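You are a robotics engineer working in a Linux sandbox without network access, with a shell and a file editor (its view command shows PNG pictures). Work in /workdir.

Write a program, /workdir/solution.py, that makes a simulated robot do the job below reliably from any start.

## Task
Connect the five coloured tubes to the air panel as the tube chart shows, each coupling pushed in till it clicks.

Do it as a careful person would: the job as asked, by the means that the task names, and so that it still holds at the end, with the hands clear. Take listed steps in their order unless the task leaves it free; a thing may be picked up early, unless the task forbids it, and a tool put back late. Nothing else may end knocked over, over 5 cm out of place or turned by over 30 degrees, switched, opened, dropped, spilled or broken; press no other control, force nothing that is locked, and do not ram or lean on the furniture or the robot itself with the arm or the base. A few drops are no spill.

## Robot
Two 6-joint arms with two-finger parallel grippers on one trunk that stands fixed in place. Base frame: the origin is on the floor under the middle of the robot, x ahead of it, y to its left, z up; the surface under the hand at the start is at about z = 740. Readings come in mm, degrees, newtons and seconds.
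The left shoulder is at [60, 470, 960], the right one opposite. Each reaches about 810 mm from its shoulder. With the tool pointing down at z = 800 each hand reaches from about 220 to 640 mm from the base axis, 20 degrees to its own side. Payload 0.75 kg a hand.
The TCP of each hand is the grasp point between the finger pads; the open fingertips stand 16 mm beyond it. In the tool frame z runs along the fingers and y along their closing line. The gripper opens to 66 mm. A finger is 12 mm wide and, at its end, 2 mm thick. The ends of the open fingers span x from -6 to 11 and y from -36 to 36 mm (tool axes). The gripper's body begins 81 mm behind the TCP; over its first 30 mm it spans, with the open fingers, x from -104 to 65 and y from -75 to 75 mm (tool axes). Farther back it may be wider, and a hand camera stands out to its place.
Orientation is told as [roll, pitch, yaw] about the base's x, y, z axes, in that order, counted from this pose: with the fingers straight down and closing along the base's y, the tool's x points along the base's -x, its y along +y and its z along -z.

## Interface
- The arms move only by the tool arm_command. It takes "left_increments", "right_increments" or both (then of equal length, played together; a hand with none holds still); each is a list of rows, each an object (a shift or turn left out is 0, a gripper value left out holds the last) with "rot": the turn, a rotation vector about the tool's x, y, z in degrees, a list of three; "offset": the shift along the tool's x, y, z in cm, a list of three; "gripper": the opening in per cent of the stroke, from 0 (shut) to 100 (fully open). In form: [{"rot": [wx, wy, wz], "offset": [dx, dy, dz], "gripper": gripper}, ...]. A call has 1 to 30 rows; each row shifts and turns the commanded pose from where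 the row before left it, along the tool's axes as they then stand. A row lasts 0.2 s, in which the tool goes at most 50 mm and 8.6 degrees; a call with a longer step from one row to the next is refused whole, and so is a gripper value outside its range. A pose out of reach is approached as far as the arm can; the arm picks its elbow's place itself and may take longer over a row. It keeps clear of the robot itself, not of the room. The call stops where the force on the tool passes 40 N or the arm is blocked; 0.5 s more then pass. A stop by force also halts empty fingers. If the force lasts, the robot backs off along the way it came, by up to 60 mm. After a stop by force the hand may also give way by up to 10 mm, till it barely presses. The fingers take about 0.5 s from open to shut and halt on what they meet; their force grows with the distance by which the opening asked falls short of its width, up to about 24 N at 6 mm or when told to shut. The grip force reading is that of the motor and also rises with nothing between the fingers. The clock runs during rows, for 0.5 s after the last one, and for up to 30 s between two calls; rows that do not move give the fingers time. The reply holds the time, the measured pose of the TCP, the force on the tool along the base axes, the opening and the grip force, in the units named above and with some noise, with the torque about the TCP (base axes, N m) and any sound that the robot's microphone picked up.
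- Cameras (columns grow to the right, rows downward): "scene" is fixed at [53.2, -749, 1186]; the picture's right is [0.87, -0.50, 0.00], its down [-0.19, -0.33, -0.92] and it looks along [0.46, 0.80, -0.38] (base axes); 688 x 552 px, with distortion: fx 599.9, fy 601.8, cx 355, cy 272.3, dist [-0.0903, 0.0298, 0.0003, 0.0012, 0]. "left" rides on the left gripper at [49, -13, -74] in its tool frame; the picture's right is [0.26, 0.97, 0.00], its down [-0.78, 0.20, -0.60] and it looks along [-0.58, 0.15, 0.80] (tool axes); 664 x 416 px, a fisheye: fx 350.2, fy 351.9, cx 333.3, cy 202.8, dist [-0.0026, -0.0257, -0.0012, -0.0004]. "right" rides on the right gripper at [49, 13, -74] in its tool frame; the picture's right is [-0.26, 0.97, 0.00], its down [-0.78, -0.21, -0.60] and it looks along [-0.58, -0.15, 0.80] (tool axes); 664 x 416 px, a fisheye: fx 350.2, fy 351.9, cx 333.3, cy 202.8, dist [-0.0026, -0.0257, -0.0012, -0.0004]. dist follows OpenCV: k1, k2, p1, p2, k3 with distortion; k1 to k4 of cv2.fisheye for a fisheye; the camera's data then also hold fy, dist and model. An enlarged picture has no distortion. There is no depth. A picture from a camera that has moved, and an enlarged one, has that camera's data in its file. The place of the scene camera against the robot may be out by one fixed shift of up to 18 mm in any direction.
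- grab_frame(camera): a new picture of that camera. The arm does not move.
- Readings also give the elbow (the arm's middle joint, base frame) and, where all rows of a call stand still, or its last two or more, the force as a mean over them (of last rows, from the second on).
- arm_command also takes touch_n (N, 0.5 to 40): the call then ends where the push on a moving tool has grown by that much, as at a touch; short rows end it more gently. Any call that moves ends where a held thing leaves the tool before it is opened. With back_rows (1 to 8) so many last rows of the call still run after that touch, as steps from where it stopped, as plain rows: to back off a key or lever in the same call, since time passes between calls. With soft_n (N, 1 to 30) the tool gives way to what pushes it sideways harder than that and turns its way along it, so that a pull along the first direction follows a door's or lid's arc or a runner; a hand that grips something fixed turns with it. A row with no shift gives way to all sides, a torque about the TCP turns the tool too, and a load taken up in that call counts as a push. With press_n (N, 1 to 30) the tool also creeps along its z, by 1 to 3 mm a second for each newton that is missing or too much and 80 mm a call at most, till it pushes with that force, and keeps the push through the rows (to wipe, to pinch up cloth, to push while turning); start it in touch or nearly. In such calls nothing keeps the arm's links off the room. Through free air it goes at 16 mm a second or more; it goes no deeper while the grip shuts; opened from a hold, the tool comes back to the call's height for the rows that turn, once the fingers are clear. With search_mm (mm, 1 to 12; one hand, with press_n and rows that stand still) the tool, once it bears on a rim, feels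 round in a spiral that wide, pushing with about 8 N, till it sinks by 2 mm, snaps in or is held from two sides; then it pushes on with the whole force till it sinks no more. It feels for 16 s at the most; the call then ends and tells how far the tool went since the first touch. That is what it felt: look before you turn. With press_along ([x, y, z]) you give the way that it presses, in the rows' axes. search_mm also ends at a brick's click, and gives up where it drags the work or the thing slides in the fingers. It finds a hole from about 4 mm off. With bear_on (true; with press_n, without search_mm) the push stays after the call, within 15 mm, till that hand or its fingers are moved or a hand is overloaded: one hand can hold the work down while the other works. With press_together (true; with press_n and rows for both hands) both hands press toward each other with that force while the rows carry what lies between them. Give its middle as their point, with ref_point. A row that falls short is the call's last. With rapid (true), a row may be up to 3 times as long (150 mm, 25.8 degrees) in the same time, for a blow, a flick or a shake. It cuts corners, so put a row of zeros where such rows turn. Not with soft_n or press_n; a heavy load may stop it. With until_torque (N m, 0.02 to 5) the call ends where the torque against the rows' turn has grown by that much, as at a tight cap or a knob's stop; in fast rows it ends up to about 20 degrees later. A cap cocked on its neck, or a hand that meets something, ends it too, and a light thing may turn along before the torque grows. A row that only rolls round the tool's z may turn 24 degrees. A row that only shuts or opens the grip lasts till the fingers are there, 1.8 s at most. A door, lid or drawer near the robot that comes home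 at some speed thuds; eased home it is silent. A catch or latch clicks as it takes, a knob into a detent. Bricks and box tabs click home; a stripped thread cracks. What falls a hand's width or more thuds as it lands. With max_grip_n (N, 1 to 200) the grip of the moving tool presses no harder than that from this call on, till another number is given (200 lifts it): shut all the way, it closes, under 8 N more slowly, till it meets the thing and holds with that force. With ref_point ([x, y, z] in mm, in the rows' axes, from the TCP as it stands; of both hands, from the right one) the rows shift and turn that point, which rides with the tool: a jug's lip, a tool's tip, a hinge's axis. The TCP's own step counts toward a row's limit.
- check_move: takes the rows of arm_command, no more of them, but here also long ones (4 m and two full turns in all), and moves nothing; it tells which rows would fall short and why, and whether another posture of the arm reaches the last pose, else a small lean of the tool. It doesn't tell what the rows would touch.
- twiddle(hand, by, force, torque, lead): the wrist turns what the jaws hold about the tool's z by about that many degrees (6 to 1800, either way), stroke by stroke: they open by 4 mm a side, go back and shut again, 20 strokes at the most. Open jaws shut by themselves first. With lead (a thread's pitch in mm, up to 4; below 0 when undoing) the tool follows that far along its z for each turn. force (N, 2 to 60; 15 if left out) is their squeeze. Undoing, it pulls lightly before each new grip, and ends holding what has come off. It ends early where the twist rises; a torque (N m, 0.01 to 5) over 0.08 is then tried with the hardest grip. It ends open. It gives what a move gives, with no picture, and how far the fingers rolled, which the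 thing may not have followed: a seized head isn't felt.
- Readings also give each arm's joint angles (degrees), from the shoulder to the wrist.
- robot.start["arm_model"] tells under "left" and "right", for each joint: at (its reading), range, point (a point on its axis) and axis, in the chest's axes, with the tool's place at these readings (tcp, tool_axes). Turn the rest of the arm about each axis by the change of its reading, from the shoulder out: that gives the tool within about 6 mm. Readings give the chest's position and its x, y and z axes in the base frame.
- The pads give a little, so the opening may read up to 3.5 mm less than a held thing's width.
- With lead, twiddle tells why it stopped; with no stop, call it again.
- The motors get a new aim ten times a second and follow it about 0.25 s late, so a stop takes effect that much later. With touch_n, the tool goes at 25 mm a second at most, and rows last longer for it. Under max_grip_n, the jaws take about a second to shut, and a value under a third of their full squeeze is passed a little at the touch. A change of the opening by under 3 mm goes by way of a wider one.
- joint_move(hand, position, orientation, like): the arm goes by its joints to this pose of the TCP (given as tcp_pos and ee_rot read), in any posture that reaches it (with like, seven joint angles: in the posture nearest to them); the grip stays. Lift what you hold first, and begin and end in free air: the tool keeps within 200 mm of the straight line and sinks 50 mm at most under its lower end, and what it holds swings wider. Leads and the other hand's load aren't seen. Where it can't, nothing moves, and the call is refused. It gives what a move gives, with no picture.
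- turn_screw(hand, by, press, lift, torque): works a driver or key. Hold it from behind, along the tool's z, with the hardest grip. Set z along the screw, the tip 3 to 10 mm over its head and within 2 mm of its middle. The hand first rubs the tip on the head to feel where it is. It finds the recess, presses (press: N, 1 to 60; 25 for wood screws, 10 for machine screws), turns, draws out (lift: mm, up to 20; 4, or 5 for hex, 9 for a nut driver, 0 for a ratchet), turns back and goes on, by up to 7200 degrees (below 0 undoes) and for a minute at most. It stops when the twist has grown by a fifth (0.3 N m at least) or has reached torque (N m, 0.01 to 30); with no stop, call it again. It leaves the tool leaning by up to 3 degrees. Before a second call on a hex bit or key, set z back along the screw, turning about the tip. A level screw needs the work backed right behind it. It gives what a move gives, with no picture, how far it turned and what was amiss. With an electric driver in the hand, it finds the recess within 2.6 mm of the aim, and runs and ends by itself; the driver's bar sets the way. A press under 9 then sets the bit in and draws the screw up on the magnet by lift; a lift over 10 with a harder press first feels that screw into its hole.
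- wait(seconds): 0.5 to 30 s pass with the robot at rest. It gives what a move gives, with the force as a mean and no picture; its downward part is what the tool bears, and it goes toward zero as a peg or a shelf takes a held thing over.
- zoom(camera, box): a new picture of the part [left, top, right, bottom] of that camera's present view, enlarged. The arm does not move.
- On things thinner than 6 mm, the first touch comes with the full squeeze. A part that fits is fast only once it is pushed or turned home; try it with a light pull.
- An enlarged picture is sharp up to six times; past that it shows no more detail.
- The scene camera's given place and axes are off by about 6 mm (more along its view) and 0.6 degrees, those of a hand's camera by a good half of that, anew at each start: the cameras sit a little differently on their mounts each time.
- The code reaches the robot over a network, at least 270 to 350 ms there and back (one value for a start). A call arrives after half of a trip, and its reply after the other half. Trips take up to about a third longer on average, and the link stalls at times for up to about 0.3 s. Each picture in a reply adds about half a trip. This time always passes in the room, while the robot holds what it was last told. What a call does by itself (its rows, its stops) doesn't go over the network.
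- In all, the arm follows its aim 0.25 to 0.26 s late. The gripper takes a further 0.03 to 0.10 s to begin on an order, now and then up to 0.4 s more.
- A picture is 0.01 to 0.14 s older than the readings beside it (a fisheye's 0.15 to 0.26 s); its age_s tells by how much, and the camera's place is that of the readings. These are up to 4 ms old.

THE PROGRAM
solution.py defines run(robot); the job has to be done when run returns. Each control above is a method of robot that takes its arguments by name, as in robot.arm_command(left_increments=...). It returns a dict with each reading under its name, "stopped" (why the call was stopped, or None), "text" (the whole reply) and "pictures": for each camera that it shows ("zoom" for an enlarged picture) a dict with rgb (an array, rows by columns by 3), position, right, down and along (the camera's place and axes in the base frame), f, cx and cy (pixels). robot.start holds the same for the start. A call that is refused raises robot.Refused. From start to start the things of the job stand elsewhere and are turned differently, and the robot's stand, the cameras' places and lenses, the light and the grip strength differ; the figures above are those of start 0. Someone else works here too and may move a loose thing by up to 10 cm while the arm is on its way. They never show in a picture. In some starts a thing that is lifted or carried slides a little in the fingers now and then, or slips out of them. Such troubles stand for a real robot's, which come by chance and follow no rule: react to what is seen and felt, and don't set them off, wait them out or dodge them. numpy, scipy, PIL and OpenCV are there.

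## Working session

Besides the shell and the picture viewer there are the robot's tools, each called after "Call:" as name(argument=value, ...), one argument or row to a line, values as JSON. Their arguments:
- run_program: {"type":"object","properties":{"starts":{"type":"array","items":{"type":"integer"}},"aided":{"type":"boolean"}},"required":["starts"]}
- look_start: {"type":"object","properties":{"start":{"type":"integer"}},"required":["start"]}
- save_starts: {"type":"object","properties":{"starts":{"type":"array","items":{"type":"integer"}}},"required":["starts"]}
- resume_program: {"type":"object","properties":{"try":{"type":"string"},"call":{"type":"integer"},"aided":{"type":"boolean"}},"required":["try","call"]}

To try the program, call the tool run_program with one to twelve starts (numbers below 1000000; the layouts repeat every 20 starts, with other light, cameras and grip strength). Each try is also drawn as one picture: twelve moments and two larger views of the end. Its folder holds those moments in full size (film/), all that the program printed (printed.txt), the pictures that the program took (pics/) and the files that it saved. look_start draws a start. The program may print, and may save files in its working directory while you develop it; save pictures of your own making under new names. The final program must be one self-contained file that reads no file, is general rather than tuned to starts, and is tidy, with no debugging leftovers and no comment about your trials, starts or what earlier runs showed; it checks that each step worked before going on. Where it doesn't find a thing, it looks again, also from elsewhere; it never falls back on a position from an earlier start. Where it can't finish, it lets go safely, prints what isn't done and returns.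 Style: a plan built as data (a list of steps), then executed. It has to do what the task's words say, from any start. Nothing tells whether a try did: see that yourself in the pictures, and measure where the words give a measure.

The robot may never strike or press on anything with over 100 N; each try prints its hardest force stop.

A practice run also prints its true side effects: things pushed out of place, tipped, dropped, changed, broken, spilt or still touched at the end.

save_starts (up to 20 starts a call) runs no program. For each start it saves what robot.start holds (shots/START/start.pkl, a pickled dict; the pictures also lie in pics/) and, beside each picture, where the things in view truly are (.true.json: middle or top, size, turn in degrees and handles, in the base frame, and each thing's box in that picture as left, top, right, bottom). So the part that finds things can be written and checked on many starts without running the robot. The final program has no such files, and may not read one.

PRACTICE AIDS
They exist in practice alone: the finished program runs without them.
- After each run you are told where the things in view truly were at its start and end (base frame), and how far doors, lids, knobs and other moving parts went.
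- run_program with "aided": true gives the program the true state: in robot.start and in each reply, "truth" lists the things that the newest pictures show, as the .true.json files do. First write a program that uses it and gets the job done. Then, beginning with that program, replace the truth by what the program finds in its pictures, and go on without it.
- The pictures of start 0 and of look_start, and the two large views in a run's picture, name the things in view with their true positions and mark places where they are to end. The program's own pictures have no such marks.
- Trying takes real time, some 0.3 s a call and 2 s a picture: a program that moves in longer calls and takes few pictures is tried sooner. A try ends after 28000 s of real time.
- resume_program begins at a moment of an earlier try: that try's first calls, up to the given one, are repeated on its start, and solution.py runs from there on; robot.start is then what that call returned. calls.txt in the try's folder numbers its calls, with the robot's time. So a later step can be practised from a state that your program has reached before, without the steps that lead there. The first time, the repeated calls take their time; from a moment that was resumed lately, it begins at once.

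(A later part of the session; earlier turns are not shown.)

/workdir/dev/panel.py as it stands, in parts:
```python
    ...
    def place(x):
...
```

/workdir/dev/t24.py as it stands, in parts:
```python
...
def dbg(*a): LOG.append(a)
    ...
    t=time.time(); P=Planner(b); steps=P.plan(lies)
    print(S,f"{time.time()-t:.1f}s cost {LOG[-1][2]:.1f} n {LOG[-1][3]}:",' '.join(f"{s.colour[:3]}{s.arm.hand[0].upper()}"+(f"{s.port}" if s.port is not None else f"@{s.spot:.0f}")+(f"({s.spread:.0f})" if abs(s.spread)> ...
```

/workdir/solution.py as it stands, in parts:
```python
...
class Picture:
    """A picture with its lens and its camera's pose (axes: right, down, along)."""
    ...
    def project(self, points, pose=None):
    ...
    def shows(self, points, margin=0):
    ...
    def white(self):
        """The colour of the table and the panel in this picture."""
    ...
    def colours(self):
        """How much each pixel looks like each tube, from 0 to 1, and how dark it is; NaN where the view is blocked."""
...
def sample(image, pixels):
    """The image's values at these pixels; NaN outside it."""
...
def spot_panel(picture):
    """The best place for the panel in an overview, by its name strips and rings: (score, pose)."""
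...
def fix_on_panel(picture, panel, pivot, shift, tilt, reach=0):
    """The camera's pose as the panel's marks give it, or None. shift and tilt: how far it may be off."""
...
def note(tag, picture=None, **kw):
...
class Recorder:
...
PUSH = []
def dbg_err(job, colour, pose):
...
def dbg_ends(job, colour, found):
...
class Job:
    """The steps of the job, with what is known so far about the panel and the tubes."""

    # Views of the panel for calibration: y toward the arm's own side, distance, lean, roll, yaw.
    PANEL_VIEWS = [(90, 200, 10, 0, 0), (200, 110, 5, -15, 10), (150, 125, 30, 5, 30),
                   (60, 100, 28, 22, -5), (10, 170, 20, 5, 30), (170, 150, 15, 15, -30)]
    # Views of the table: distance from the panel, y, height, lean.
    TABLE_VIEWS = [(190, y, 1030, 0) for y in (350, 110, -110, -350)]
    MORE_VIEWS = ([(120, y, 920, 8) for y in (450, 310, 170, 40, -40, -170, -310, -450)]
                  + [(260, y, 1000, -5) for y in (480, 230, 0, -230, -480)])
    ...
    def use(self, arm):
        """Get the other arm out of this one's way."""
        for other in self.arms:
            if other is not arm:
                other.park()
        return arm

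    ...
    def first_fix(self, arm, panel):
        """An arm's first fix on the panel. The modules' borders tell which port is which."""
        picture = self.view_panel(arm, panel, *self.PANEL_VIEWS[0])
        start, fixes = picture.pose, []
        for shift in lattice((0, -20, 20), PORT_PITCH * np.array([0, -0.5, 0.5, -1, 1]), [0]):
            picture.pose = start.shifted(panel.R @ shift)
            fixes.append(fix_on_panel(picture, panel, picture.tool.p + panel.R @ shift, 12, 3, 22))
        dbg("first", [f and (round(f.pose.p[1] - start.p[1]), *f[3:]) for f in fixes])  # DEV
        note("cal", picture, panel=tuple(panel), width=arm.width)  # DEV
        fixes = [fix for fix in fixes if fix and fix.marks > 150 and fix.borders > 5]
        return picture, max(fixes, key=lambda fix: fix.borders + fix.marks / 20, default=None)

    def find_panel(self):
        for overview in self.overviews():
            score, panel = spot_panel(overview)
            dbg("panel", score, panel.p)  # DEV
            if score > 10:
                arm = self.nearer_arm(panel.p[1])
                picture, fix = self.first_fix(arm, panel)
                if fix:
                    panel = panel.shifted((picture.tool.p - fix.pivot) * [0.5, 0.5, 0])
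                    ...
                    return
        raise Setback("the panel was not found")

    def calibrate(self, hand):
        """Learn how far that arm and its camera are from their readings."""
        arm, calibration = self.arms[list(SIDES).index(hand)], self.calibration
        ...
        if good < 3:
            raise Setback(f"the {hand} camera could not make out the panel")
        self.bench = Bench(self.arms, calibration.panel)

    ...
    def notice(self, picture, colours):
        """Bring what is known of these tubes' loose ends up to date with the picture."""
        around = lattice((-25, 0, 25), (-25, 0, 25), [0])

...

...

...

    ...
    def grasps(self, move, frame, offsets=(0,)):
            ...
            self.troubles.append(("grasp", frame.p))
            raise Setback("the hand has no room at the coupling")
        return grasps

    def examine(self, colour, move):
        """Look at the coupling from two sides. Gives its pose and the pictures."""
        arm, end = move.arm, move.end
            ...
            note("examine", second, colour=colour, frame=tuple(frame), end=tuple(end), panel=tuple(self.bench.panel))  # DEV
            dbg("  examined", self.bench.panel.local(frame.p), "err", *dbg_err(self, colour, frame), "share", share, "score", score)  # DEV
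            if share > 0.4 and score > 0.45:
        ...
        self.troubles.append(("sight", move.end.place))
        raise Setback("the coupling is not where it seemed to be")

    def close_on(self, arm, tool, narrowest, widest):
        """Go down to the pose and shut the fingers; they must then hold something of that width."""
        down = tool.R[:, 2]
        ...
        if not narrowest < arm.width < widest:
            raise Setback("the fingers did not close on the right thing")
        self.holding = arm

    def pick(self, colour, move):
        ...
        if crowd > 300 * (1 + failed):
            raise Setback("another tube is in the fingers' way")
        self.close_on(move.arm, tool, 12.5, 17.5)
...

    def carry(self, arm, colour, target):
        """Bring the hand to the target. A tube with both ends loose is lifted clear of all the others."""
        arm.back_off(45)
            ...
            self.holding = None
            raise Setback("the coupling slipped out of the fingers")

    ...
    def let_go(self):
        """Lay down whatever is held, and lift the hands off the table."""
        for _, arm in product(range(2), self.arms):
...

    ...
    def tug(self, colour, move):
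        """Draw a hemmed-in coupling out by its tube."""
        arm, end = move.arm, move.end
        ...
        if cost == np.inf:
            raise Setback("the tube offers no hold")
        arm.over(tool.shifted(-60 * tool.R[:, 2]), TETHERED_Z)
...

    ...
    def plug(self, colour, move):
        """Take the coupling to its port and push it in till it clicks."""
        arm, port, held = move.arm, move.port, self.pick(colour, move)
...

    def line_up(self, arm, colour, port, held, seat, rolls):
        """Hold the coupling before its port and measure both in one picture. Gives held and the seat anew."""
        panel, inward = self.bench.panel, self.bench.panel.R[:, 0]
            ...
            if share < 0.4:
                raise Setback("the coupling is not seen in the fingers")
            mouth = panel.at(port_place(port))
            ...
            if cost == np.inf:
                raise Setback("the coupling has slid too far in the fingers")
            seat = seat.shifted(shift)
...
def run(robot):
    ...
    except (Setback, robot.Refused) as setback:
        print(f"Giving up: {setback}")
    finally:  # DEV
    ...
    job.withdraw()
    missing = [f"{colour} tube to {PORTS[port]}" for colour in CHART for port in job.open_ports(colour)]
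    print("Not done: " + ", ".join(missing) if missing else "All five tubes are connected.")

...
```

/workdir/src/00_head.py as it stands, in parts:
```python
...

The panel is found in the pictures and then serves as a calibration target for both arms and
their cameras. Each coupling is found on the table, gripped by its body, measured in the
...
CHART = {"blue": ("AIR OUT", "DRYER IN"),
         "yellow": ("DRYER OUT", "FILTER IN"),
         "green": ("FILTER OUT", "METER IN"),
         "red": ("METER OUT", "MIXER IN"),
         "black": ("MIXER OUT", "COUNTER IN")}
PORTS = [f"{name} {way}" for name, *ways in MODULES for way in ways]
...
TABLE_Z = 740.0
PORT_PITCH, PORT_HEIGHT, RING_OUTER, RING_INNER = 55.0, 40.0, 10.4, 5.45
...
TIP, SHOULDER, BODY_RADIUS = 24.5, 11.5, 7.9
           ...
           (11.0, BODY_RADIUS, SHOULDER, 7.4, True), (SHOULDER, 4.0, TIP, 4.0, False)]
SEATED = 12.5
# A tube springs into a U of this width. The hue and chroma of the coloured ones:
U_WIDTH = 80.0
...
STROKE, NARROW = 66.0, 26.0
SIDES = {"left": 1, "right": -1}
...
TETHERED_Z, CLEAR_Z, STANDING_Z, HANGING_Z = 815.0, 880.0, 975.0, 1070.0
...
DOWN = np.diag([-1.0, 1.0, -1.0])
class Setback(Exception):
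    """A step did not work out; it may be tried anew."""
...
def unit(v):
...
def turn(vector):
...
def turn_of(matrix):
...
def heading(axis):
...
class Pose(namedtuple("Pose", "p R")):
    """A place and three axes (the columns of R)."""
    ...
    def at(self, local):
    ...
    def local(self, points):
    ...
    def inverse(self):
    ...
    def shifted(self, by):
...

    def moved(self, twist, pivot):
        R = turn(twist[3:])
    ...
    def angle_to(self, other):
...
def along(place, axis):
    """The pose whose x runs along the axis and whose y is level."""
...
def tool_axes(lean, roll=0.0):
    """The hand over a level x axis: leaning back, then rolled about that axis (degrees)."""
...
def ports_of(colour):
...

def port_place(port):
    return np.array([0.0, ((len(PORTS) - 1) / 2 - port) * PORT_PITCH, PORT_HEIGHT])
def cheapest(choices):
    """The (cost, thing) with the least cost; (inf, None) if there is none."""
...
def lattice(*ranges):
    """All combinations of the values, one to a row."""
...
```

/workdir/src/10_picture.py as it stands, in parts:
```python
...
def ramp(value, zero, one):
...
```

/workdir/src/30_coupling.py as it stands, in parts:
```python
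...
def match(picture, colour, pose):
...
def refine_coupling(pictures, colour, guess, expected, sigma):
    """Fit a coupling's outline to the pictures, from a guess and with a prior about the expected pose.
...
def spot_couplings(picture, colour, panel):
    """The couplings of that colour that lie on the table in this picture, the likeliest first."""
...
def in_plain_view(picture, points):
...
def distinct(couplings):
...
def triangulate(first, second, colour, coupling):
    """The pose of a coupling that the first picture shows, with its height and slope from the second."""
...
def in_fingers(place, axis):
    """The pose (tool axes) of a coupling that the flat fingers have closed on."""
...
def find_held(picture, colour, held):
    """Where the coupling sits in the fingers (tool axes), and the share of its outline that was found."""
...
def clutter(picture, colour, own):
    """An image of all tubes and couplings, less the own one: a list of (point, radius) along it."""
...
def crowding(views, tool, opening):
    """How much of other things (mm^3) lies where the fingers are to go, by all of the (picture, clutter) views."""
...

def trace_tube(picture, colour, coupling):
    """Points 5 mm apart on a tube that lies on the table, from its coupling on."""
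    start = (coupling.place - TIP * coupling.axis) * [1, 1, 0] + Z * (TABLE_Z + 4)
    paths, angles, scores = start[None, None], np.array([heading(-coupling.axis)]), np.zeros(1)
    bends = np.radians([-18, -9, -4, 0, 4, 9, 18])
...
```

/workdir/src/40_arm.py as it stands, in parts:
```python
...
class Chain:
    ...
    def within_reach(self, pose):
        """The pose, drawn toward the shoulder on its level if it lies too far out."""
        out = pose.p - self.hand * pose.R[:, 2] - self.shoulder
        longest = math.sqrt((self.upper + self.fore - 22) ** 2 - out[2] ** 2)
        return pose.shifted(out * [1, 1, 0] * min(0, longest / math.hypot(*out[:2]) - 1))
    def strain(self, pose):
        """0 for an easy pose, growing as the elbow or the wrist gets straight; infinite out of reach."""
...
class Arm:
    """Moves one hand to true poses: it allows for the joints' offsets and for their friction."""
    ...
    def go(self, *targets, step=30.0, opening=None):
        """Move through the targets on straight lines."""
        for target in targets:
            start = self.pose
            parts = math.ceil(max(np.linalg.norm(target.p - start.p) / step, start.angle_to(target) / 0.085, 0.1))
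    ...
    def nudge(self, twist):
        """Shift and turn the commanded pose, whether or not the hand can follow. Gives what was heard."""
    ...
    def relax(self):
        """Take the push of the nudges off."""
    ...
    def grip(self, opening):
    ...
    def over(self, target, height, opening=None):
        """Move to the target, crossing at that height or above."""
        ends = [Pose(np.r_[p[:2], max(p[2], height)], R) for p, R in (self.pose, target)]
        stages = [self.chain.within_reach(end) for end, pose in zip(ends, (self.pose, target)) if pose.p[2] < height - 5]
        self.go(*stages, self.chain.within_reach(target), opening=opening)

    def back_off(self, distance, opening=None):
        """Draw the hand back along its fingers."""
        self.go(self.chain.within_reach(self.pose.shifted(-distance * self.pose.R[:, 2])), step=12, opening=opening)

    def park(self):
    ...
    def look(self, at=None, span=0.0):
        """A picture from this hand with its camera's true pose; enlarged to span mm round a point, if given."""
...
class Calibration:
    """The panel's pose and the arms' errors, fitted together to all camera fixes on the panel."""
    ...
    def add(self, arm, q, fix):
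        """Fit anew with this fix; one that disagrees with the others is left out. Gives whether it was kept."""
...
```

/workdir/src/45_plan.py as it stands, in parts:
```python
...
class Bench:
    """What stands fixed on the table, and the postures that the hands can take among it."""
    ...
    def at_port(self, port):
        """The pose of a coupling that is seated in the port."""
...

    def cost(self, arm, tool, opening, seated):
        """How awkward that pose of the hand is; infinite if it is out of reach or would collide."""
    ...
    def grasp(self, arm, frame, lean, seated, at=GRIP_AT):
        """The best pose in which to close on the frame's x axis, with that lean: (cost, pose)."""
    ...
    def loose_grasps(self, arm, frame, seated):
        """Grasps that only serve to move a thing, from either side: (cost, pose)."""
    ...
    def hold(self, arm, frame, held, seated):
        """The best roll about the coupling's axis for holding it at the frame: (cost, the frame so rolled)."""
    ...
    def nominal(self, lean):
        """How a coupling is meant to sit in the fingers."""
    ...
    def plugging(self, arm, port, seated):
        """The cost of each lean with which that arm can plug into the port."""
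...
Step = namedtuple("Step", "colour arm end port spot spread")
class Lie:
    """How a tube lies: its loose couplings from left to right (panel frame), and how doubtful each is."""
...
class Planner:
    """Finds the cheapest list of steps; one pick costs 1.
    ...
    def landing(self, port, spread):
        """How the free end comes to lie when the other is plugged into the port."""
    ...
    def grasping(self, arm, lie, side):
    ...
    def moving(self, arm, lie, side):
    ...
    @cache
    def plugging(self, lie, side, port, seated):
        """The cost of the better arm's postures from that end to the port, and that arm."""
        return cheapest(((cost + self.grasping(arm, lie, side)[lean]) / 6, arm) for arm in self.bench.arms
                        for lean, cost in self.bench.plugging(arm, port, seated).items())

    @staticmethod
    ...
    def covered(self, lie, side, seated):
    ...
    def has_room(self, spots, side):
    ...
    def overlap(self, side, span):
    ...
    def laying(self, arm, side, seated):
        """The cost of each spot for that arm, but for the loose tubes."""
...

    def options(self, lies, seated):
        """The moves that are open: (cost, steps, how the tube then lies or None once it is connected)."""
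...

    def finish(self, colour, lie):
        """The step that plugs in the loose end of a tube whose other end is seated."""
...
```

```bash
cd /workdir; python3 - <<'E'
p='src/45_plan.py'; s=open(p).read()
a=s.index('    def options(self, lies, seated):'); b=s.index('    def finish(self, colour, lie):')
s=s[:a]+'''    @cache
    def picking(self, lie, side, seated):
        return 1 + lie.doubts[side] + 3 * self.covered(lie, side, seated) + 0.2 * self.covered(lie, side - 1, seated)

    @cache
    def connections(self, colour, lie, seated):
        """The ways to connect the tube from where it lies, were no other in the way: (cost, side, free end's y, steps)."""
        ways, ports = [], ports_of(colour)
        for side, spread in product((0, 1), self.SPREADS) if len(lie.ends) == 2 else ():
            first, second, spread = ports[side], ports[1 - side], spread * (2 * side - 1)
            free = self.landing(first, spread)
            there, arm = self.plugging(lie, side, first, seated)
            onward, taker = self.plugging(free, 0, second, seated | {first})
            cost = self.picking(lie, side, seated) + there + onward + 4 * self.covered(free, 0, seated) + (abs(spread) - U_WIDTH) / 400
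            if cost < np.inf:
                ways.append((cost, side, free.ends[0].p[1], [Step(colour, arm, self.bench.panel @ lie.ends[side], first, None, spread),
                                                             Step(colour, taker, self.bench.panel @ free.ends[0], second, None, 0)]))
        return ways

    @cache
    def from_spots(self, colour, seated):
        return np.array([cheapest(self.connections(colour, lie, seated))[0] for lie in self.laid])

    @cache
    def outlook(self, colour, lie, seated):
        """The least that the tube can still cost."""
        moved = min(self.picking(lie, side, seated) for side in range(len(lie.ends))) + self.from_spots(colour, seated).min()
        return min(cheapest(self.connections(colour, lie, seated))[0], moved, 12)

    def options(self, colour, lies, seated):
        """What can be done with that tube next: (cost, steps, how it then lies or None once it is connected)."""
        lie, others = lies[colour], [other for name, other in lies.items() if name != colour]
        crowded = [0.4 * sum(self.crowded(lie, side, other) for other in others) for side in range(len(lie.ends))]
        for cost, side, y, steps in self.connections(colour, lie, seated):
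            in_the_way = sum(ramp(max(other.span[0] - y, y - other.span[1]), 45, 15) for other in others)
            yield cost + crowded[side] + 1.3 * in_the_way, steps, None
        moves, costs = list(product(range(len(lie.ends)), self.bench.arms)), []
        for side, arm in moves:
            spots = self.laying(arm, side, seated) + sum(1.2 * self.overlap(side, other.span) for other in others)
            spots = np.where(self.has_room(self.SPOTS, side) & (spots < 2), spots, np.inf)
            costs.append(self.picking(lie, side, seated) + crowded[side] + self.moving(arm, lie, side) + spots)
        costs = np.array(costs)
        worth = costs.min(0) + self.from_spots(colour, seated) - np.abs(self.SPOTS) / 5000
        for stretch in np.array_split(np.arange(len(self.SPOTS)), 7):
            k = stretch[worth[stretch].argmin()]
            if worth[k] < np.inf:
                side, arm = moves[costs[:, k].argmin()]
                step = Step(colour, arm, self.bench.panel @ lie.ends[side], None, self.SPOTS[k], U_WIDTH * (2 * side - 1))
                yield costs[:, k].min(), [step], self.laid[k]

    def plan(self, lies):
        """The steps that connect these wholly loose tubes, or as many of them as can be (A* search)."""
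        ticket, seen, best = count(), set(), (len(lies), [])
        queue = [(0.0, next(ticket), 0.0, [], lies, self.bench.seated)]
        while queue and best[0] and len(seen) < 6000:
            _, _, cost, steps, left, seated = heapq.heappop(queue)
            if tuple(left.items()) in seen:
                continue
            seen.add(tuple(left.items()))
            if len(left) < best[0]:
                best = (len(left), steps)
                if not left: dbg("    plan", best[0], cost, len(seen))  # DEV
            for colour in left:
                for extra, more, lie in self.options(colour, left, seated):
                    after = {**left, colour: lie} if lie else {name: other for name, other in left.items() if name != colour}
                    taken = seated if lie else seated.union(ports_of(colour))
                    promise = cost + extra + 1.1 * sum(self.outlook(*item, taken) for item in after.items())
                    heapq.heappush(queue, (promise, next(ticket), cost + extra, steps + more, after, taken))
        return best[1]

'''+s[b:]
open(p,'w').write(s)
E
python3 dev/t24.py
```

```text
0 2.6s cost 7.6 n 31: bluL0 bluL2 yelL1(-125) yelL3 blaR@-520 greL4 greR7 redR5(-165) redR8 blaR6(-165) blaR9
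1 3.4s cost 9.0 n 136: bluL@320 blaR@-520 greL4 greR7 yelR3 yelL1 bluL2(125) bluL0 redR5(-165) redR8 blaR6(-165) blaR9
2 3.2s cost 8.8 n 120: blaR@-520 bluL0 bluL2 yelR@20 yelL1(-125) yelL3 greL4 greR7 redR5(-165) redR8 blaR6(-165) blaR9
3 3.3s cost 8.7 n 112: blaR@-500 yelR@20 bluL2 bluL0 yelL1(-125) yelL3 greL4 greR7 redR5(-165) redR8 blaR6(-165) blaR9
4 2.7s cost 7.9 n 41: bluL0 bluL2 yelL1(-125) yelL3 blaR@-520 greL4 greR7 redR5(-165) redR8 blaR6(-165) blaR9
5 4.0s cost 9.1 n 242: yelR@-520 blaR6 blaR9 redR8(165) redR5 greR7(165) greR4 bluL@400 yelR3 yelL1 bluL2(125) bluL0
6 3.8s cost 9.6 n 263: blaL@460 bluL0 bluL2 yelL1(-125) yelL3 redR@-240 greL4 greR7 redR5(-165) redR8 blaL6(-165) blaR9
7 3.1s cost 9.3 n 164: yelR@-520 redR5 redR8 blaR6(-165) blaR9 greL@100 greR7(165) greR4 bluL@320 yelR3 yelL1 bluL2(125) bluL0
8 3.6s cost 8.2 n 49: bluL2 bluL0 yelR1(-125) yelL3 blaR@-520 greL4 greR7 redR5(-165) redR8 blaR6(-165) blaR9
9 3.4s cost 9.4 n 176: blaR@-500 yelR@40 bluL0 bluL2 yelL1(-125) yelL3 greL4 greR7 redR5(-165) redR8 blaR6(-165) blaR9
10 3.7s cost 8.6 n 92: blaR@-520 bluL0 bluL2 yelR1(-125) yelR3 greL4 greR7 redR5(-165) redR8 blaR6(-165) blaR9
11 2.4s cost 7.5 n 24: bluL0(-125) bluL2 blaR@-380 yelL1(-125) yelL3 greL4 greR7 redR5(-165) redR8 blaR6(-165) blaR9
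12 2.9s cost 8.3 n 56: blaR@-500 yelR@-40 bluL0 bluL2 yelL1(-125) yelL3 greL4 greR7 redR5(-165) redR8 blaR6(-165) blaR9
13 3.9s cost 8.9 n 113: blaR@-520 bluL0 bluL2 yelR@-20 yelL1(-125) yelL3 greL4 greR7 redR5(-165) redR8 blaR6(-165) blaR9
14 2.6s cost 8.6 n 37: bluL0 bluL2 blaR@-500 yelR@-40 yelL1(-125) yelL3 greL4 greR7 redR5(-165) redR8 blaR6(-165) blaR9
15 3.4s cost 8.8 n 109: bluL0 bluL2 yelR@20 yelL1(-125) yelL3 blaR@-520 greL4 greR7 redR5(-165) redR8 blaR6(-165) blaR9
16 4.0s cost 8.4 n 125: blaR@-520 yelR@-40 bluL0 bluL2 yelL1(-125) yelL3 greL4 greR7 redR5(-165) redR8 blaR6(-165) blaR9
17 3.5s cost 9.1 n 177: blaR@-520 bluL0 bluL2 yelR1(-125) yelR3 greL4 greR7 redR5(-165) redR8 blaR6(-165) blaR9
18 3.3s cost 9.5 n 250: bluR@-520 yelR@200 blaR6 blaR9 greL@80 redR8(165) redR5 greR7(165) greR4 yelL1 yelR3 bluR2(125) bluL0
19 4.1s cost 8.3 n 74: blaR@-520 yelR@-40 bluL2 bluL0 yelL1(-125) yelL3 greL4 greR7 redR5(-165) redR8 blaR6(-165) blaR9
```

```bash
cd /workdir; python3 - <<'E'
p='src/45_plan.py'; s=open(p).read()
s=s.replace('''    def plugging(self, lie, side, port, seated):
        """The cost of the better arm's postures from that end to the port, and that arm."""
        return cheapest(((cost + self.grasping(arm, lie, side)[lean]) / 6, arm) for arm in self.bench.arms
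                        for lean, cost in self.bench.plugging(arm, port, seated).items())
''','''    def plugging(self, lie, side, port, seated, spread=0):
        """The cost of the better arm's postures from that end to the port, and that arm."""
        over = self.bench.touchdown(Pose(self.bench.at_port(port).at(-STANDOFF * X), self.bench.panel.R @ tool_axes(24)), spread)
        return cheapest(((cost + self.grasping(arm, lie, side)[lean] + (arm.chain.strain(over) if spread else 0)) / 6, arm)
                        for arm in self.bench.arms for lean, cost in self.bench.plugging(arm, port, seated).items())
''')
s=s.replace("there, arm = self.plugging(lie, side, first, seated)","there, arm = self.plugging(lie, side, first, seated, spread)")
s=s.replace('''    def cost(self, arm, tool, opening, seated):''','''    def touchdown(self, tool, spread):
        """Where the hand lowers a hanging tube on its way to that pose, for the free end to stay that far to its left."""
        lead = 20 * self.inward + (spread - math.copysign(25, spread)) * self.left if abs(spread) > U_WIDTH else 0
        return tool.shifted(lead).at_height(STANDING_Z)

    def cost(self, arm, tool, opening, seated):''')
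open(p,'w').write(s)
p='src/00_head.py'; s=open(p).read()
s=s.replace("SEATED = 12.5\n","SEATED, STANDOFF = 12.5, 55.0\n")
s=s.replace('''    def moved(self, twist, pivot):''','''    def at_height(self, z):
        return Pose(np.r_[self.p[:2], z], self.R)

    def moved(self, twist, pivot):''')
open(p,'w').write(s)
p='src/40_arm.py'; s=open(p).read()
s=s.replace('''        ends = [Pose(np.r_[p[:2], max(p[2], height)], R) for p, R in (self.pose, target)]
        stages = [self.chain.within_reach(end) for end, pose in zip(ends, (self.pose, target)) if pose.p[2] < height - 5]
        self.go(*stages, self.chain.within_reach(target), opening=opening)
''','''        stages = [pose.at_height(height) for pose in (self.pose, target) if pose.p[2] < height - 5]
        self.go(*stages, target, opening=opening)
''')
s=s.replace('''        """Move through the targets on straight lines."""
        for target in targets:
''','''        """Move through the targets on straight lines."""
        for target in map(self.chain.within_reach, targets):
''')
s=s.replace("self.go(self.chain.within_reach(self.pose.shifted(-distance * self.pose.R[:, 2])), step=12, opening=opening)","self.go(self.pose.shifted(-distance * self.pose.R[:, 2]), step=12, opening=opening)")
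s=s.replace("(self.upper + self.fore - 22) ** 2","(self.upper + self.fore - 10) ** 2")
open(p,'w').write(s)
p='src/30_coupling.py'; s=open(p).read()
s=s.replace('''def trace_tube(picture''','''def bare_stretch(picture, panel, side):
    """How far out to that side the table shows nothing bulkier than a tube; None if it is not in view."""
    x, y = np.meshgrid(np.arange(-230, -20, 4.0), np.arange(330, 720, 4.0), indexing="ij")
    points = panel.at(np.stack([x, side * y, 0 * x], -1))
    pixels = sample(np.where(picture.hidden[..., None], np.nan, picture.rgb / picture.white()).astype(np.float32), picture.project(points))
    seen = picture.shows(points) & np.isfinite(pixels[..., 0])
    odd = seen & ((pixels.max(2) < 0.5) | (np.ptp(pixels, axis=2) > 0.22))
    bulky = cv2.morphologyEx(odd.astype(np.uint8), cv2.MORPH_OPEN, cv2.getStructuringElement(cv2.MORPH_ELLIPSE, (7, 7)),
                             borderType=cv2.BORDER_CONSTANT, borderValue=0)
    return float(y[0, bulky.any(0)].min(initial=y.max())) if seen[:, 25:].mean() > 0.3 else None


def trace_tube(picture''')
open(p,'w').write(s)
E
cat > src/50_job.py <<'E'

# ---------------------------------------------------------------- the job

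class Job:
    """The steps of the job, with what is known so far about the panel and the tubes."""

    # Views of the panel for calibration: y toward the arm's own side, distance, lean, roll, yaw.
    PANEL_VIEWS = [(90, 200, 10, 0, 0), (200, 110, 5, -15, 10), (150, 125, 30, 5, 30),
                   (60, 100, 28, 22, -5), (10, 170, 20, 5, 30), (170, 150, 15, 15, -30)]
    # Views of the table (panel frame): x, y, height, lean.
    TABLE_VIEWS = [(-190, y, 290, 0) for y in (-420, -140, 140, 420)]
    MORE_VIEWS = ([(-120, y, 180, 8) for y in np.arange(-520, 521, 130)]
                  + [(-260, y, 260, -5) for y in np.arange(-480, 481, 240)])
    PATIENCE = 14

    def __init__(self, robot):
        self.robot = robot
        self.arms = [Arm(robot, hand) for hand in SIDES]
        self.calibration = self.bench = self.planner = self.holding = None
        self.ends = {colour: [] for colour in CHART}
        self.last_seen = {colour: 0.0 for colour in CHART}
        self.troubles, self.efforts = [], Counter()

    def use(self, arm):
        """Get the other arm out of this one's way."""
        for other in self.arms:
            if other is not arm:
                other.park()
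        return arm

    def nearer_arm(self, y):
        working = [arm for arm in self.arms if not arm.parked and y * arm.side > -30]
        return self.use(working[0] if working else max(self.arms, key=lambda arm: y * arm.side))

    def open_ports(self, colour):
        return [port for port in ports_of(colour) if not self.bench or port not in self.bench.seated]

    def trouble(self, kind, place):
        """How often that kind of thing has gone wrong at that place."""
        return sum(kind == other and np.linalg.norm((place - where)[:2]) < 15 for other, where in self.troubles)

    # ------------------------------------------------ finding the panel

    def overviews(self):
        yield Picture(self.robot.start["pictures"]["scene"])
        for arm in self.arms:
            arm.park()
        yield Picture(self.robot.grab_frame(camera="scene")["pictures"]["scene"])
        for x, arm in product((330.0, 250.0, 410.0), self.arms):
            self.use(arm).over(Pose(np.array([x, arm.side * 60, 1050]), tool_axes(5)), CLEAR_Z, STROKE)
            yield arm.look()

    def face_panel(self, arm, panel, y, distance, lean, roll, yaw):
        """Bring the hand's camera to look at the panel's front between the open fingers."""
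        across = np.clip(arm.side * y - panel.p[1], -190, 190)
        for _ in range(30):
            R = panel.R @ turn(Z * math.radians(-arm.side * yaw)) @ tool_axes(lean, -arm.side * roll)
            tool = Pose(panel.at([0, across, PORT_HEIGHT]) + distance * R @ unit(arm.mount.p), R)
            if arm.chain.strain(tool) < np.inf:
                break
            if np.linalg.norm(tool.p - arm.chain.hand * R[:, 2] - arm.chain.shoulder) > 500:
                across += 10 * arm.side
            else:
                lean = max(0, lean - 3)
        self.use(arm).go(tool, opening=STROKE)

    def first_fix(self, arm, panel):
        """An arm's first fix on the panel. The modules' borders tell which port is which."""
        self.face_panel(arm, panel, *self.PANEL_VIEWS[0])
        picture = arm.look()
        start, fixes = picture.pose, []
        for shift in lattice((0, -20, 20), PORT_PITCH * np.array([0, -0.5, 0.5, -1, 1]), [0]):
            picture.pose = start.shifted(panel.R @ shift)
            fixes.append(fix_on_panel(picture, panel, picture.tool.p + panel.R @ shift, 12, 3, 22))
        dbg("first", [f and (round(f.pose.p[1] - start.p[1]), *f[3:]) for f in fixes])  # DEV
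        note("cal", picture, panel=tuple(panel), width=arm.width)  # DEV
        fixes = [fix for fix in fixes if fix and fix.marks > 150 and fix.borders > 5]
        return picture, max(fixes, key=lambda fix: fix.borders + fix.marks / 20, default=None)

    def find_panel(self):
        for overview in self.overviews():
            score, panel = spot_panel(overview)
            dbg("panel", score, panel.p)  # DEV
            if score > 10:
                picture, fix = self.first_fix(self.nearer_arm(panel.p[1]), panel)
                if fix:
                    self.calibration = Calibration(self.arms, panel.shifted((picture.tool.p - fix.pivot) * [0.5, 0.5, 0]))
                    return
        raise Setback("the panel was not found")

    def calibrate(self, hand):
        """Learn how far that arm and its camera are from their readings."""
        arm, calibration = self.arms[list(SIDES).index(hand)], self.calibration
        picture, fix = self.first_fix(arm, calibration.panel)
        views, good = self.PANEL_VIEWS[1:] + [(y + 40, 140, *angles) for y, _, *angles in self.PANEL_VIEWS], 0
        for view in views:
            if fix and fix.marks > 100:
                good += calibration.add(arm, picture.q, fix)
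                dbg(hand, fix.pivot - picture.tool.p, fix[3:], good)  # DEV
            if good >= len(self.PANEL_VIEWS):
                break
            self.face_panel(arm, calibration.panel, *view)
            picture = arm.look()
            fix = fix_on_panel(picture, calibration.panel, picture.tool.p, *((5, 2, 12) if good else (12, 3, 26)))
        dbg("CAL", hand, good, np.degrees(arm.errors[:8]), arm.errors[8:11], calibration.panel.p, math.degrees(heading(calibration.panel.R[:, 0])))  # DEV
        if good < 3:
            raise Setback(f"the {hand} camera could not make out the panel")

    # ------------------------------------------------ finding the tubes

    def notice(self, picture, colours):
        """Bring what is known of these tubes' loose ends up to date with the picture."""
        around = lattice((-25, 0, 25), (-25, 0, 25), [0])

        def in_view(end):
            points = end.place + around
            return in_plain_view(picture, points).all() and np.isfinite(sample(picture.colours["dark"], picture.project(points))).all()

        def is_seated(end, colour):
            sight = unit(end.place - picture.pose.p)
            places = [self.bench.at_port(port).at(-X * back) for port in self.bench.seated & set(ports_of(colour)) for back in (0, 15)]
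            return any(np.linalg.norm(np.cross(place - end.place, sight)) < 9 for place in places)

        for colour in colours:
            found = [end for end in spot_couplings(picture, colour, self.bench.panel) if end.score > 0.5 and not is_seated(end, colour)]
            self.ends[colour] = distinct(found + [end for end in self.ends[colour] if end.score > 0.8 or not in_view(end)])
            dbg_ends(self, colour, found)  # DEV
        note("notice", picture, colours=list(colours), ends={c: [tuple(e) for e in self.ends[c]] for c in colours}, panel=tuple(self.bench.panel))  # DEV

    def view_table(self, view, colours):
        *place, lean = view
        target = self.bench.panel @ Pose(np.array(place, float), tool_axes(lean))
        arm = self.nearer_arm(target.p[1])
        arm.over(target, CLEAR_Z, STROKE)
        picture = arm.look()
        self.notice(picture, colours)
        if arm.side * place[1] > 380 and place[2] > 250:
            self.bench.room[arm.side] = bare_stretch(picture, self.bench.panel, arm.side) or self.bench.room[arm.side]
            dbg("  room", self.bench.room)  # DEV

    def survey(self):
        """A first look over the whole table."""
        self.bench = Bench(self.arms, self.calibration.panel)
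        self.planner = Planner(self.bench)
        for view in self.TABLE_VIEWS:
            self.view_table(view, CHART)
        for colour, ends in self.ends.items():
            self.last_seen[colour] = float(np.mean([self.bench.panel.local(end.place)[1] for end in ends[:2]] or 0))

    def find(self, colour, colours):
        """How the tube lies: it is looked for where it was last seen, then farther afield. None if it is not found."""
        wanted, y = len(self.open_ports(colour)), self.last_seen[colour]
        views = [(-185, y, 260, 0)] + sorted(self.TABLE_VIEWS + self.MORE_VIEWS, key=lambda view: abs(view[1] - y))
        for number, view in enumerate(views + [None]):
            ends = [end for end in self.ends[colour] if self.trouble("sight", end.place) < 2]
            ends = [end for end in ends if np.linalg.norm(end.place - ends[0].place) < 270][:wanted]
            if (len(ends) == wanted and ends[-1].score > (0.72 if number < 3 else 0.5)) or (ends and number >= 6) or not view:
                break
            self.view_table(view, colours)
        if not ends:
            print(f"{colour} tube: no loose end was found")
            self.efforts[colour] += self.PATIENCE // 3
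            return None
        left = np.cross(Z, sum(end.axis for end in ends))
        ends.sort(key=lambda end: -(end.place - 60 * end.axis) @ left)
        doubts = [self.trouble("grasp", end.place) + self.trouble("sight", end.place) + max(0, 0.85 - end.score) for end in ends]
        lie = Lie([self.bench.panel.inverse() @ along(end.place, end.axis) for end in ends], doubts)
        self.last_seen[colour] = float(np.mean([end.p[1] for end in lie.ends]))
        return lie

    # ------------------------------------------------ working through the tubes

    def next_steps(self, colours):
        """A plan from how the tubes lie now; one that is plugged in at one end comes first."""
        for colour in colours:
            lie = len(self.open_ports(colour)) == 1 and self.find(colour, [colour])
            if lie:
                return self.planner.finish(colour, lie)
        side = next((arm.side for arm in self.arms if not arm.parked), 1)
        loose = sorted((colour for colour in colours if len(self.open_ports(colour)) == 2), key=lambda colour: -side * self.last_seen[colour])
        lies = {colour: self.find(colour, loose) for colour in loose}
        steps = self.planner.plan({colour: lie for colour, lie in lies.items() if lie})
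        dbg("PLAN", " ".join(f"{s.colour[:3]}{s.arm.hand[0].upper()}" + (f"{s.port}" if s.port is not None else f"@{s.spot:.0f}") + (f"({s.spread:.0f})" if abs(s.spread) > 80 else "") for s in steps))  # DEV
        if not steps:
            self.efforts.update({colour: 4 for colour in lies if lies[colour]})
        return steps

    def connect_tubes(self):
        """Carry out the first step of a fresh plan, again and again, as each may disturb other tubes."""
        while colours := [colour for colour in CHART if self.open_ports(colour) and self.efforts[colour] < self.PATIENCE]:
            steps = []
            try:
                steps = self.next_steps(colours)
                for step in steps[:1]:
                    self.efforts[step.colour] += 1
                    self.perform(step)
            except Setback as setback:
                print(f"{steps[0].colour} tube: {setback}" if steps else setback)
                dbg("SETBACK", setback)  # DEV
                if not steps:
                    self.efforts.update(colours)
                self.let_go()
            self.ends = {colour: [] for colour in CHART}

    def perform(self, step):
        dbg("MOVE", step.colour, step.arm.hand, self.bench.panel.local(step.end.p), round(math.degrees(heading(step.end.R[:, 0]))), "port", step.port, "spot", step.spot, "spread", step.spread)  # DEV
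        if step.port is None and abs(step.spot) > 380:
            self.view_table((-190, step.spot, 290, 0), [])
            if not self.planner.has_room(step.spot, int(step.spread > 0)):
                raise Setback("there is no room to lay it aside")
        self.use(step.arm)
        if self.trouble("grasp", step.end.p) > self.trouble("tug", step.end.p):
            self.tug(step)
        elif step.port is None:
            self.lay_aside(step)
        else:
            self.plug(step)

    # ------------------------------------------------ picking up and laying down

    def grasps(self, step, frame, offsets=(0,)):
        """The grasps of the coupling at the frame that suit the step: (cost, pose)."""
        bench, arm, grasps = self.bench, step.arm, []
        leans = {lean: ((lean - 20) / 20) ** 2 for lean in bench.LOOSE_LEANS} if step.port is None else bench.plugging(arm, step.port, bench.seated)
        for (lean, onward), offset in product(leans.items(), offsets):
            cost, tool = bench.grasp(arm, frame, lean, bench.seated, bench.GRIP_AT + offset)
            grasps.append((cost + onward + abs(offset) / 5, tool))
        if cheapest(grasps)[0] == np.inf and step.port is None:
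            grasps = bench.loose_grasps(arm, frame, bench.seated)
        if cheapest(grasps)[0] == np.inf:
            self.troubles.append(("grasp", step.end.p))
            raise Setback("the hand has no room at the coupling")
        return [grasp for grasp in grasps if grasp[0] < np.inf]

    def examine(self, step):
        """Look at the coupling from two sides. Gives its pose and the pictures."""
        colour, arm, frame = step.colour, step.arm, step.end
        tool = cheapest(self.grasps(step, frame))[1]
        aside = 60 * np.sign(tool.local(arm.chain.shoulder)[1])
        arm.over(Pose(tool.at([8, aside, -120]), tool.R), CLEAR_Z - 20, STROKE)
        first = arm.look(frame.p, 190)
        self.ends[colour] = []
        self.notice(first, [colour])
        end = cheapest((np.linalg.norm(end.place - frame.p) - 40 * end.score, end) for end in self.ends[colour]
                       if np.linalg.norm(end.place - frame.p) < 42 and end.axis @ frame.R[:, 0] > 0.7)[1]
        if end:
            tool = cheapest(self.grasps(step, along(end.place, end.axis)))[1]
            rise = max(0.0, frame.p[2] - end.place[2], 0.7 * np.linalg.norm(frame.p - end.place) - 5)
            arm.go(Pose(tool.at([22, 0, -68 - rise]), tool.R))
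            second = arm.look(end.place, 120)
            frame, share = triangulate(first, second, colour, end)
            score = min(match(picture, colour, frame) for picture in (first, second))
            note("examine", second, colour=colour, frame=tuple(frame), end=tuple(end), panel=tuple(self.bench.panel))  # DEV
            dbg("  examined", self.bench.panel.local(frame.p), "err", *dbg_err(self, colour, frame), "share", share, "score", score)  # DEV
            if share > 0.4 and score > 0.45:
                return along(frame.p, frame.R[:, 0]), (first, second)
        self.troubles.append(("sight", step.end.p))
        raise Setback("the coupling is not where it seemed to be")

    def close_on(self, arm, tool, narrowest, widest):
        """Go down to the pose and shut the fingers; they must then hold something of that width."""
        down = tool.R[:, 2]
        arm.go(tool.shifted(-48 * down), opening=NARROW)
        arm.go(tool.shifted(-19 * down), step=10)
        arm.go(tool, step=6)
        short = (tool.p - arm.pose.p) @ down
        dbg("  down", tool.local(arm.pose.p), arm.force)  # DEV
        if short > 1.5:
            arm.nudge(np.r_[(1 - short) * down, 0, 0, 0])
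        arm.grip(0)
        dbg("  width", arm.width, "squeeze", arm.squeeze)  # DEV
        if not narrowest < arm.width < widest:
            raise Setback("the fingers did not close on the right thing")

    def pick(self, step):
        """Grip the step's coupling by its body. Gives its pose in the fingers."""
        frame, pictures = self.examine(step)
        own = [(frame.at(X * s), 10 if abs(s + 1) < 14 else 6) for s in np.arange(-46, 12, 2.0)]
        views = [(picture, clutter(picture, step.colour, own)) for picture in pictures]
        grasps = [(cost, crowding(views, tool, NARROW), tool) for cost, tool in self.grasps(step, frame, (0, -4, 3))]
        _, crowd, tool = min(grasps, key=lambda grasp: grasp[0] + grasp[1] / 100)
        dbg("  crowd", crowd, "of", round(min(g[1] for g in grasps)), round(max(g[1] for g in grasps)), "cost", _)  # DEV
        failed = self.trouble("grasp", step.end.p)
        self.troubles.append(("grasp", step.end.p))
        if crowd > 400 * (1 + failed):
            raise Setback("another tube is in the fingers' way")
        self.close_on(step.arm, tool, 12.5, 17.5)
        self.troubles.pop()
        self.holding, pose = step, step.arm.pose
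        return in_fingers(pose.local(frame.p), frame.R[:, 0] @ pose.R)

    def carry(self, step, target):
        """Bring the hand to the target. A tube with both ends loose is lifted clear of all the others."""
        arm, panel = step.arm, self.bench.panel
        arm.back_off(45)
        if step.spread:
            x, y, _ = panel.local(arm.pose.p)
            top = Pose(panel.at([np.clip(x, -110, -60), y, 0]), arm.pose.R)
            touchdown = self.bench.touchdown(target, step.spread)
            arm.go(top.at_height(HANGING_Z), touchdown.at_height(HANGING_Z), touchdown)
            arm.go(target.shifted(40 * Z), target, step=15)
        else:
            arm.over(target, TETHERED_Z)
        if arm.width < 12:
            raise Setback("the coupling slipped out of the fingers")
        self.last_seen[step.colour] = float(panel.local(target.p)[1] + step.spread / (2 if step.port is None else 1))

    def release(self, arm):
        self.holding = None
        arm.grip(NARROW + 2)
        arm.back_off(55)

    def let_go(self):
        """Lay down whatever is held, and lift the hands off the table."""
        for _, arm in product(range(2), self.arms):
            try:
                if self.holding and self.holding.arm is arm:
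                    x, y, z = self.bench.panel.local(arm.pose.p)
                    self.last_seen[self.holding.colour] = float(y + self.holding.spread / 2)
                    for height in (z, 24) if arm.width > 2 else ():
                        arm.go(Pose(self.bench.panel.at([min(x, -80), y, height]), arm.pose.R), step=12)
                if arm.width < NARROW + 5 or arm.pose.p[2] < TETHERED_Z - 15:
                    self.release(arm)
                    arm.grip(STROKE)
            except Setback:
                self.holding = None

    def lay_aside(self, step):
        arm, held = step.arm, self.pick(step)
        spot = self.bench.panel @ along([Planner.SPOT_X, step.spot - step.spread / 2, BODY_RADIUS + 2], X)
        target = self.bench.hold(arm, spot, held, self.bench.seated)[1] @ held.inverse()
        if target.R[0, 0] > 0:
            target = (spot @ Pose(np.zeros(3), turn(Z * math.pi))) @ held.inverse()
        self.carry(step, target.shifted(12 * Z))
        arm.go(target, step=6)
        self.release(arm)

    def tug(self, step):
        """Draw a hemmed-in coupling out by its tube."""
        colour, arm, end = step[:3]
        self.troubles.append(("tug", end.p))
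        arm.over(Pose(end.at(-70 * X) - 20 * X, DOWN).at_height(900), CLEAR_Z, STROKE)
        picture = arm.look()
        path = trace_tube(picture, colour, end)
        views = [(picture, clutter(picture, colour, [(point, 6.5) for point in path]))]
        on_tube = np.nan_to_num(sample(picture.colours[colour], picture.project(path)))
        choices = []
        for k in range(6, len(path) - 2, 2):
            if on_tube[k - 1:k + 2].min() > 0.5:
                cost, tool = cheapest(self.bench.loose_grasps(arm, along(path[k], unit(path[k - 2] - path[k + 2])), self.bench.seated))
                choices.append((cost + crowding(views, tool, NARROW) / 150 + abs(k - 10) / 6, (k, tool)))
        cost, choice = cheapest(choices)
        note("tug", picture, colour=colour, path=path, k=choice and choice[0])  # DEV
        if cost == np.inf:
            raise Setback("the tube offers no hold")
        k, tool = choice
        arm.over(tool.shifted(-60 * tool.R[:, 2]), TETHERED_Z)
        self.close_on(arm, tool.shifted(-Z), 1.5, 9)
        way = unit(unit(path[k] - path[0]) - 0.5 * self.bench.inward)
        arm.go(*(tool.shifted(by) for by in (25 * Z, 20 * Z + 65 * way, 8 * Z + 65 * way)), step=12)
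        self.release(arm)

    # ------------------------------------------------ plugging in

    def plug(self, step):
        """Take the coupling to its port and push it in till it clicks."""
        held = self.pick(step)
        seat = self.bench.hold(step.arm, self.bench.at_port(step.port), held, self.bench.seated)[1]
        self.carry(step, seat.shifted(-STANDOFF * self.bench.inward) @ held.inverse())
        self.insert(step, held, seat)

    def insert(self, step, held, seat):
        arm = step.arm
        for side, up in ((0, 0), (0, 0), (0, 1.3), (0, -1.3), (1.3, 0), (-1.3, 0)):
            held, seat = self.line_up(step, held, seat)
            fit = Plugging(arm, held, seat.shifted(self.bench.panel.R @ [0, side, up]))
            if fit.push(fit.approach()):
                return self.plugged(step)
        raise Setback(f"the coupling would not go into {PORTS[step.port]}")

    def plugged(self, step):
        self.bench.seated |= {step.port}
        self.release(step.arm)
        print(f"{step.colour} tube: clicked into {PORTS[step.port]}")

    def line_up(self, step, held, seat):
        """Hold the coupling before its port and measure both in one picture. Gives held and the seat anew."""
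        arm, bench, mouth = step.arm, self.bench, self.bench.panel.at(port_place(step.port))
        for _ in range(3):
            arm.go(seat.shifted(-(SEATED + 22) * bench.inward) @ held.inverse(), step=10)
            picture = arm.look((arm.pose @ held).at(X * 8), 90)
            before, (held, share) = held, find_held(picture, step.colour, held)
            note("held", picture, colour=step.colour, held=tuple(before), new=tuple(held), panel=tuple(bench.panel), port=step.port)  # DEV
            dbg("  held", held.p, "moved", held.p - before.p, math.degrees(before.angle_to(held)), "err", *dbg_err(self, step.colour, picture.tool @ held), "share", share)  # DEV
            if share < 0.4:
                raise Setback("the coupling is not seen in the fingers")
            fix = fix_on_panel(picture, bench.panel, mouth, 1.5, 0.3)
            shift = mouth - fix.pivot if fix and fix.rings >= 12 else np.zeros(3)
            cost, seat = bench.hold(arm, bench.at_port(step.port), held, bench.seated)
            dbg("  port", shift, fix and fix[3:], "cost", cost)  # DEV
            if cost == np.inf:
                raise Setback("the coupling has slid too far in the fingers")
            seat = seat.shifted(shift)
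            if arm.pose.angle_to(seat @ held.inverse()) < 0.1 and np.linalg.norm(held.p - before.p) < 5:
                break
        return held, seat

    # ------------------------------------------------ the end

    def gaps(self, ports, lean):
        """How far the couplings stand out of these neighbouring ports; None for one that is not seen."""
        panel = self.bench.panel
        mouth = panel.at(np.mean([port_place(port) for port in ports], axis=0))
        arm, R = self.nearer_arm(mouth[1]), panel.R @ tool_axes(lean)
        arm.over(Pose(mouth - 12 * self.bench.inward + 75 * R @ unit(arm.mount.p), R), TETHERED_Z + 20, STROKE)
        picture, gaps = arm.look(mouth, 150), {}
        fix = fix_on_panel(picture, panel, mouth, 2, 0.5)
        picture.pose = fix.pose if fix else picture.pose
        for port in ports:
            colour, home = colour_of(port), self.bench.at_port(port)
            guess = max((home.shifted(-out * self.bench.inward) for out in range(13)), key=lambda pose: match(picture, colour, pose))
            pose, share = refine_coupling([picture], colour, guess, guess, (3, 0.7, 0.2, 0.03, 0.05))
            gaps[port] = -home.local(pose.p)[0] if share > 0.3 and match(picture, colour, pose) > 0.4 else None
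            dbg("GAP", port, colour, -home.local(pose.p)[0], "share", share, "match", match(picture, colour, pose), "fix", fix and (mouth - fix.pivot, fix[3:]), "err", *dbg_err(self, colour, pose))  # DEV
        note("gaps", picture, ports=ports, gaps=gaps, panel=tuple(panel))  # DEV
        return gaps

    def inspect(self):
        """Look at every coupling in its port. One that has crept out is pushed home; an empty port is open again."""
        side = next((arm.side for arm in self.arms if not arm.parked), 1)
        for first in range(0, len(PORTS), 2)[::side]:
            for port, gap in self.gaps([first, first + 1], 0).items():
                for lean in (10, -8):
                    if port in self.bench.seated and (gap is None or gap > 1.5):
                        gap = self.gaps([port], lean)[port]
                if port in self.bench.seated and (gap is None or gap > 1.5):
                    self.bench.seated -= {port}
                    self.last_seen[colour_of(port)] = port_place(port)[1]
                    print(f"{colour_of(port)} tube: has come loose from {PORTS[port]}")
                    if gap is not None:
                        self.reseat(port, gap)

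    def reseat(self, port, gap):
        bench = self.bench
        _, (arm, lean) = cheapest((cost, (arm, lean)) for arm in self.arms for lean, cost in bench.plugging(arm, port, bench.seated).items())
        held = bench.nominal(lean)
        seat = bench.hold(arm, bench.at_port(port), held, bench.seated)[1]
        step, fit = Step(colour_of(port), arm, seat, port, None, 0), Plugging(arm, held, seat)
        try:
            tool = fit.tool_at(SEATED - gap)
            self.use(arm).over(tool.shifted(-60 * tool.R[:, 2]), TETHERED_Z + 20)
            self.close_on(arm, tool, 12.5, 17.5)
            self.holding = step
            if fit.push(-arm.force @ bench.inward):
                self.plugged(step)
            else:
                self.insert(step, held, seat)
        except Setback as setback:
            print(f"{step.colour} tube: {setback}")
            self.let_go()

    def withdraw(self):
        self.let_go()
        for arm in self.arms:
            arm.park()


def run(robot):
    robot = Recorder(robot)  # DEV
    job = Job(robot)
    plan = [(job.find_panel,), (job.calibrate, "left"), (job.calibrate, "right"), (job.survey,),
            (job.connect_tubes,), (job.inspect,), (job.connect_tubes,), (job.withdraw,)]
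    try:
        for step, *arguments in plan:
            step(*arguments)
    except (Setback, robot.Refused) as setback:
        print(f"Giving up: {setback}")
        job.let_go()
    finally:  # DEV
        finish(job)  # DEV
    missing = [f"{colour} tube to {PORTS[port]}" for colour in CHART for port in job.open_ports(colour)]
    print("Not done: " + ", ".join(missing) if missing else "All five tubes are connected.")
E
cat >> src/40_arm.py <<'E'


class Plugging:
    """A hand that holds a coupling in line with its port. held: its pose in the fingers; seat: its pose once home."""

    def __init__(self, arm, held, seat):
        self.arm, self.held, self.seat, self.inward = arm, held, seat, seat.R[:, 0]

    def tool_at(self, depth):
        return self.seat.shifted((depth - SEATED) * self.inward) @ self.held.inverse()

    @property
    def depth(self):
        """How far the nose is in the port, if the coupling has not slid in the fingers."""
        return SEATED + ((self.arm.pose @ self.held).p - self.seat.p) @ self.inward

    @property
    def resistance(self):
        return -self.arm.force @ self.inward

    def approach(self):
        """Bring the nose up to the port. Gives what the joints' friction reads as on the way."""
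        self.arm.go(self.tool_at(-13), self.tool_at(-6), step=4)
        friction = self.resistance
        self.arm.go(self.tool_at(-2), step=4)
        return friction

    def push(self, friction):
        """Push along the port's axis, in steps that keep the soft arm on it. True if it clicked and holds."""
        arm = self.arm
        give, clicked, load = arm.give(self.inward), False, 0.0
        for _ in range(30):
            goal = self.tool_at(self.depth)
            amiss = np.r_[goal.p - arm.pose.p, 0.5 * turn_of(goal.R @ arm.pose.R.T)]
            resists = self.depth > 2 or load > 2
            heard = arm.nudge(0.8 * amiss + np.r_[1.2 * self.inward, 0, 0, 0] + 1.2 * resists * give)
            clicked, load = "snap" in heard or "click" in heard, self.resistance - friction
            PUSH.append(f"{self.depth:.1f}/{load:.0f}({(arm.pose.p - self.tool_at(self.depth).p)[1]:.1f},{(arm.pose.p - self.tool_at(self.depth).p)[2]:.1f})")  # DEV
            if clicked or load > 22 or self.depth > SEATED + 5 or (load > 7.5 and self.depth < 3.5):
                break
        dbg("  push", clicked, " ".join(PUSH)); PUSH.clear()  # DEV
        deep = self.depth > SEATED - 4
        arm.relax()
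        if deep and self.withstands([7] if clicked else [3.5] * 4):
            return True
        arm.go(self.tool_at(-8), step=3)
        return False

    def withstands(self, pulls):
        """Whether the coupling stays in while the pull grows by these steps (N)."""
        start, give = self.depth, self.arm.give(self.inward)
        for pull in pulls:
            self.arm.nudge(-pull * give)
            if self.depth < start - 2.5:
                break
        holds = self.depth >= start - 2.5
        dbg("  pull", self.depth - start, self.resistance)  # DEV
        self.arm.relax()
        return holds
E
python3 - <<'E'
p='/workdir/src/00_head.py'; s=open(p).read()
s=s.replace('''def port_place(port):''','''def colour_of(port):
    return next(colour for colour in CHART if port in ports_of(colour))


def port_place(port):''')
open(p,'w').write(s)
p='/workdir/src/30_coupling.py'; s=open(p).read()
s=s.replace('''def trace_tube(picture, colour, coupling):
    """Points 5 mm apart on a tube that lies on the table, from its coupling on."""
    start = (coupling.place - TIP * coupling.axis) * [1, 1, 0] + Z * (TABLE_Z + 4)
    paths, angles, scores = start[None, None], np.array([heading(-coupling.axis)]), np.zeros(1)''','''def trace_tube(picture, colour, coupling):
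    """Points 5 mm apart on a tube that lies on the table, from the coupling at that pose on."""
    start = coupling.at(-TIP * X) * [1, 1, 0] + Z * (TABLE_Z + 4)
    paths, angles, scores = start[None, None], np.array([heading(-coupling.R[:, 0])]), np.zeros(1)''')
open(p,'w').write(s)
p='/workdir/src/50_job.py'; s=open(p).read()
s=s.replace("fit = Plugging(","plugging = Plugging(").replace("fit.push(fit.approach())","plugging.push(plugging.approach())").replace("step, fit = Step","step, plugging = Step").replace("fit.tool_at","plugging.tool_at").replace("fit.push(-arm.force @ bench.inward)","plugging.push(plugging.resistance)")
open(p,'w').write(s)
E
python3 dev/t24.py 6 11 7; dev/build.sh; python3 -m pyflakes solution.py 2>&1 | head
```

```text
6 10.2s cost 10.0 n 219: bluL2 bluL0 blaL@20 redR@-280 blaR@-520 yelL1(-125) yelL3 greL4 greR7 redR5(-165) redR8 blaR6(-165) blaR9
11 9.8s cost 7.8 n 26: bluL0(-125) bluL2 blaR@-520 yelL1(-125) yelL3 greL4 greR7 redR5(-165) redR8 blaR6(-165) blaR9
7 12.8s cost 9.6 n 183: yelR@-520 redR5 redR8 blaR6(-165) blaR9 greL@100 greR7(165) greR4 bluL@400 yelR3 yelL1 bluL2(125) bluL0
1736 solution.py
python3.13: No module named pyflakes
```

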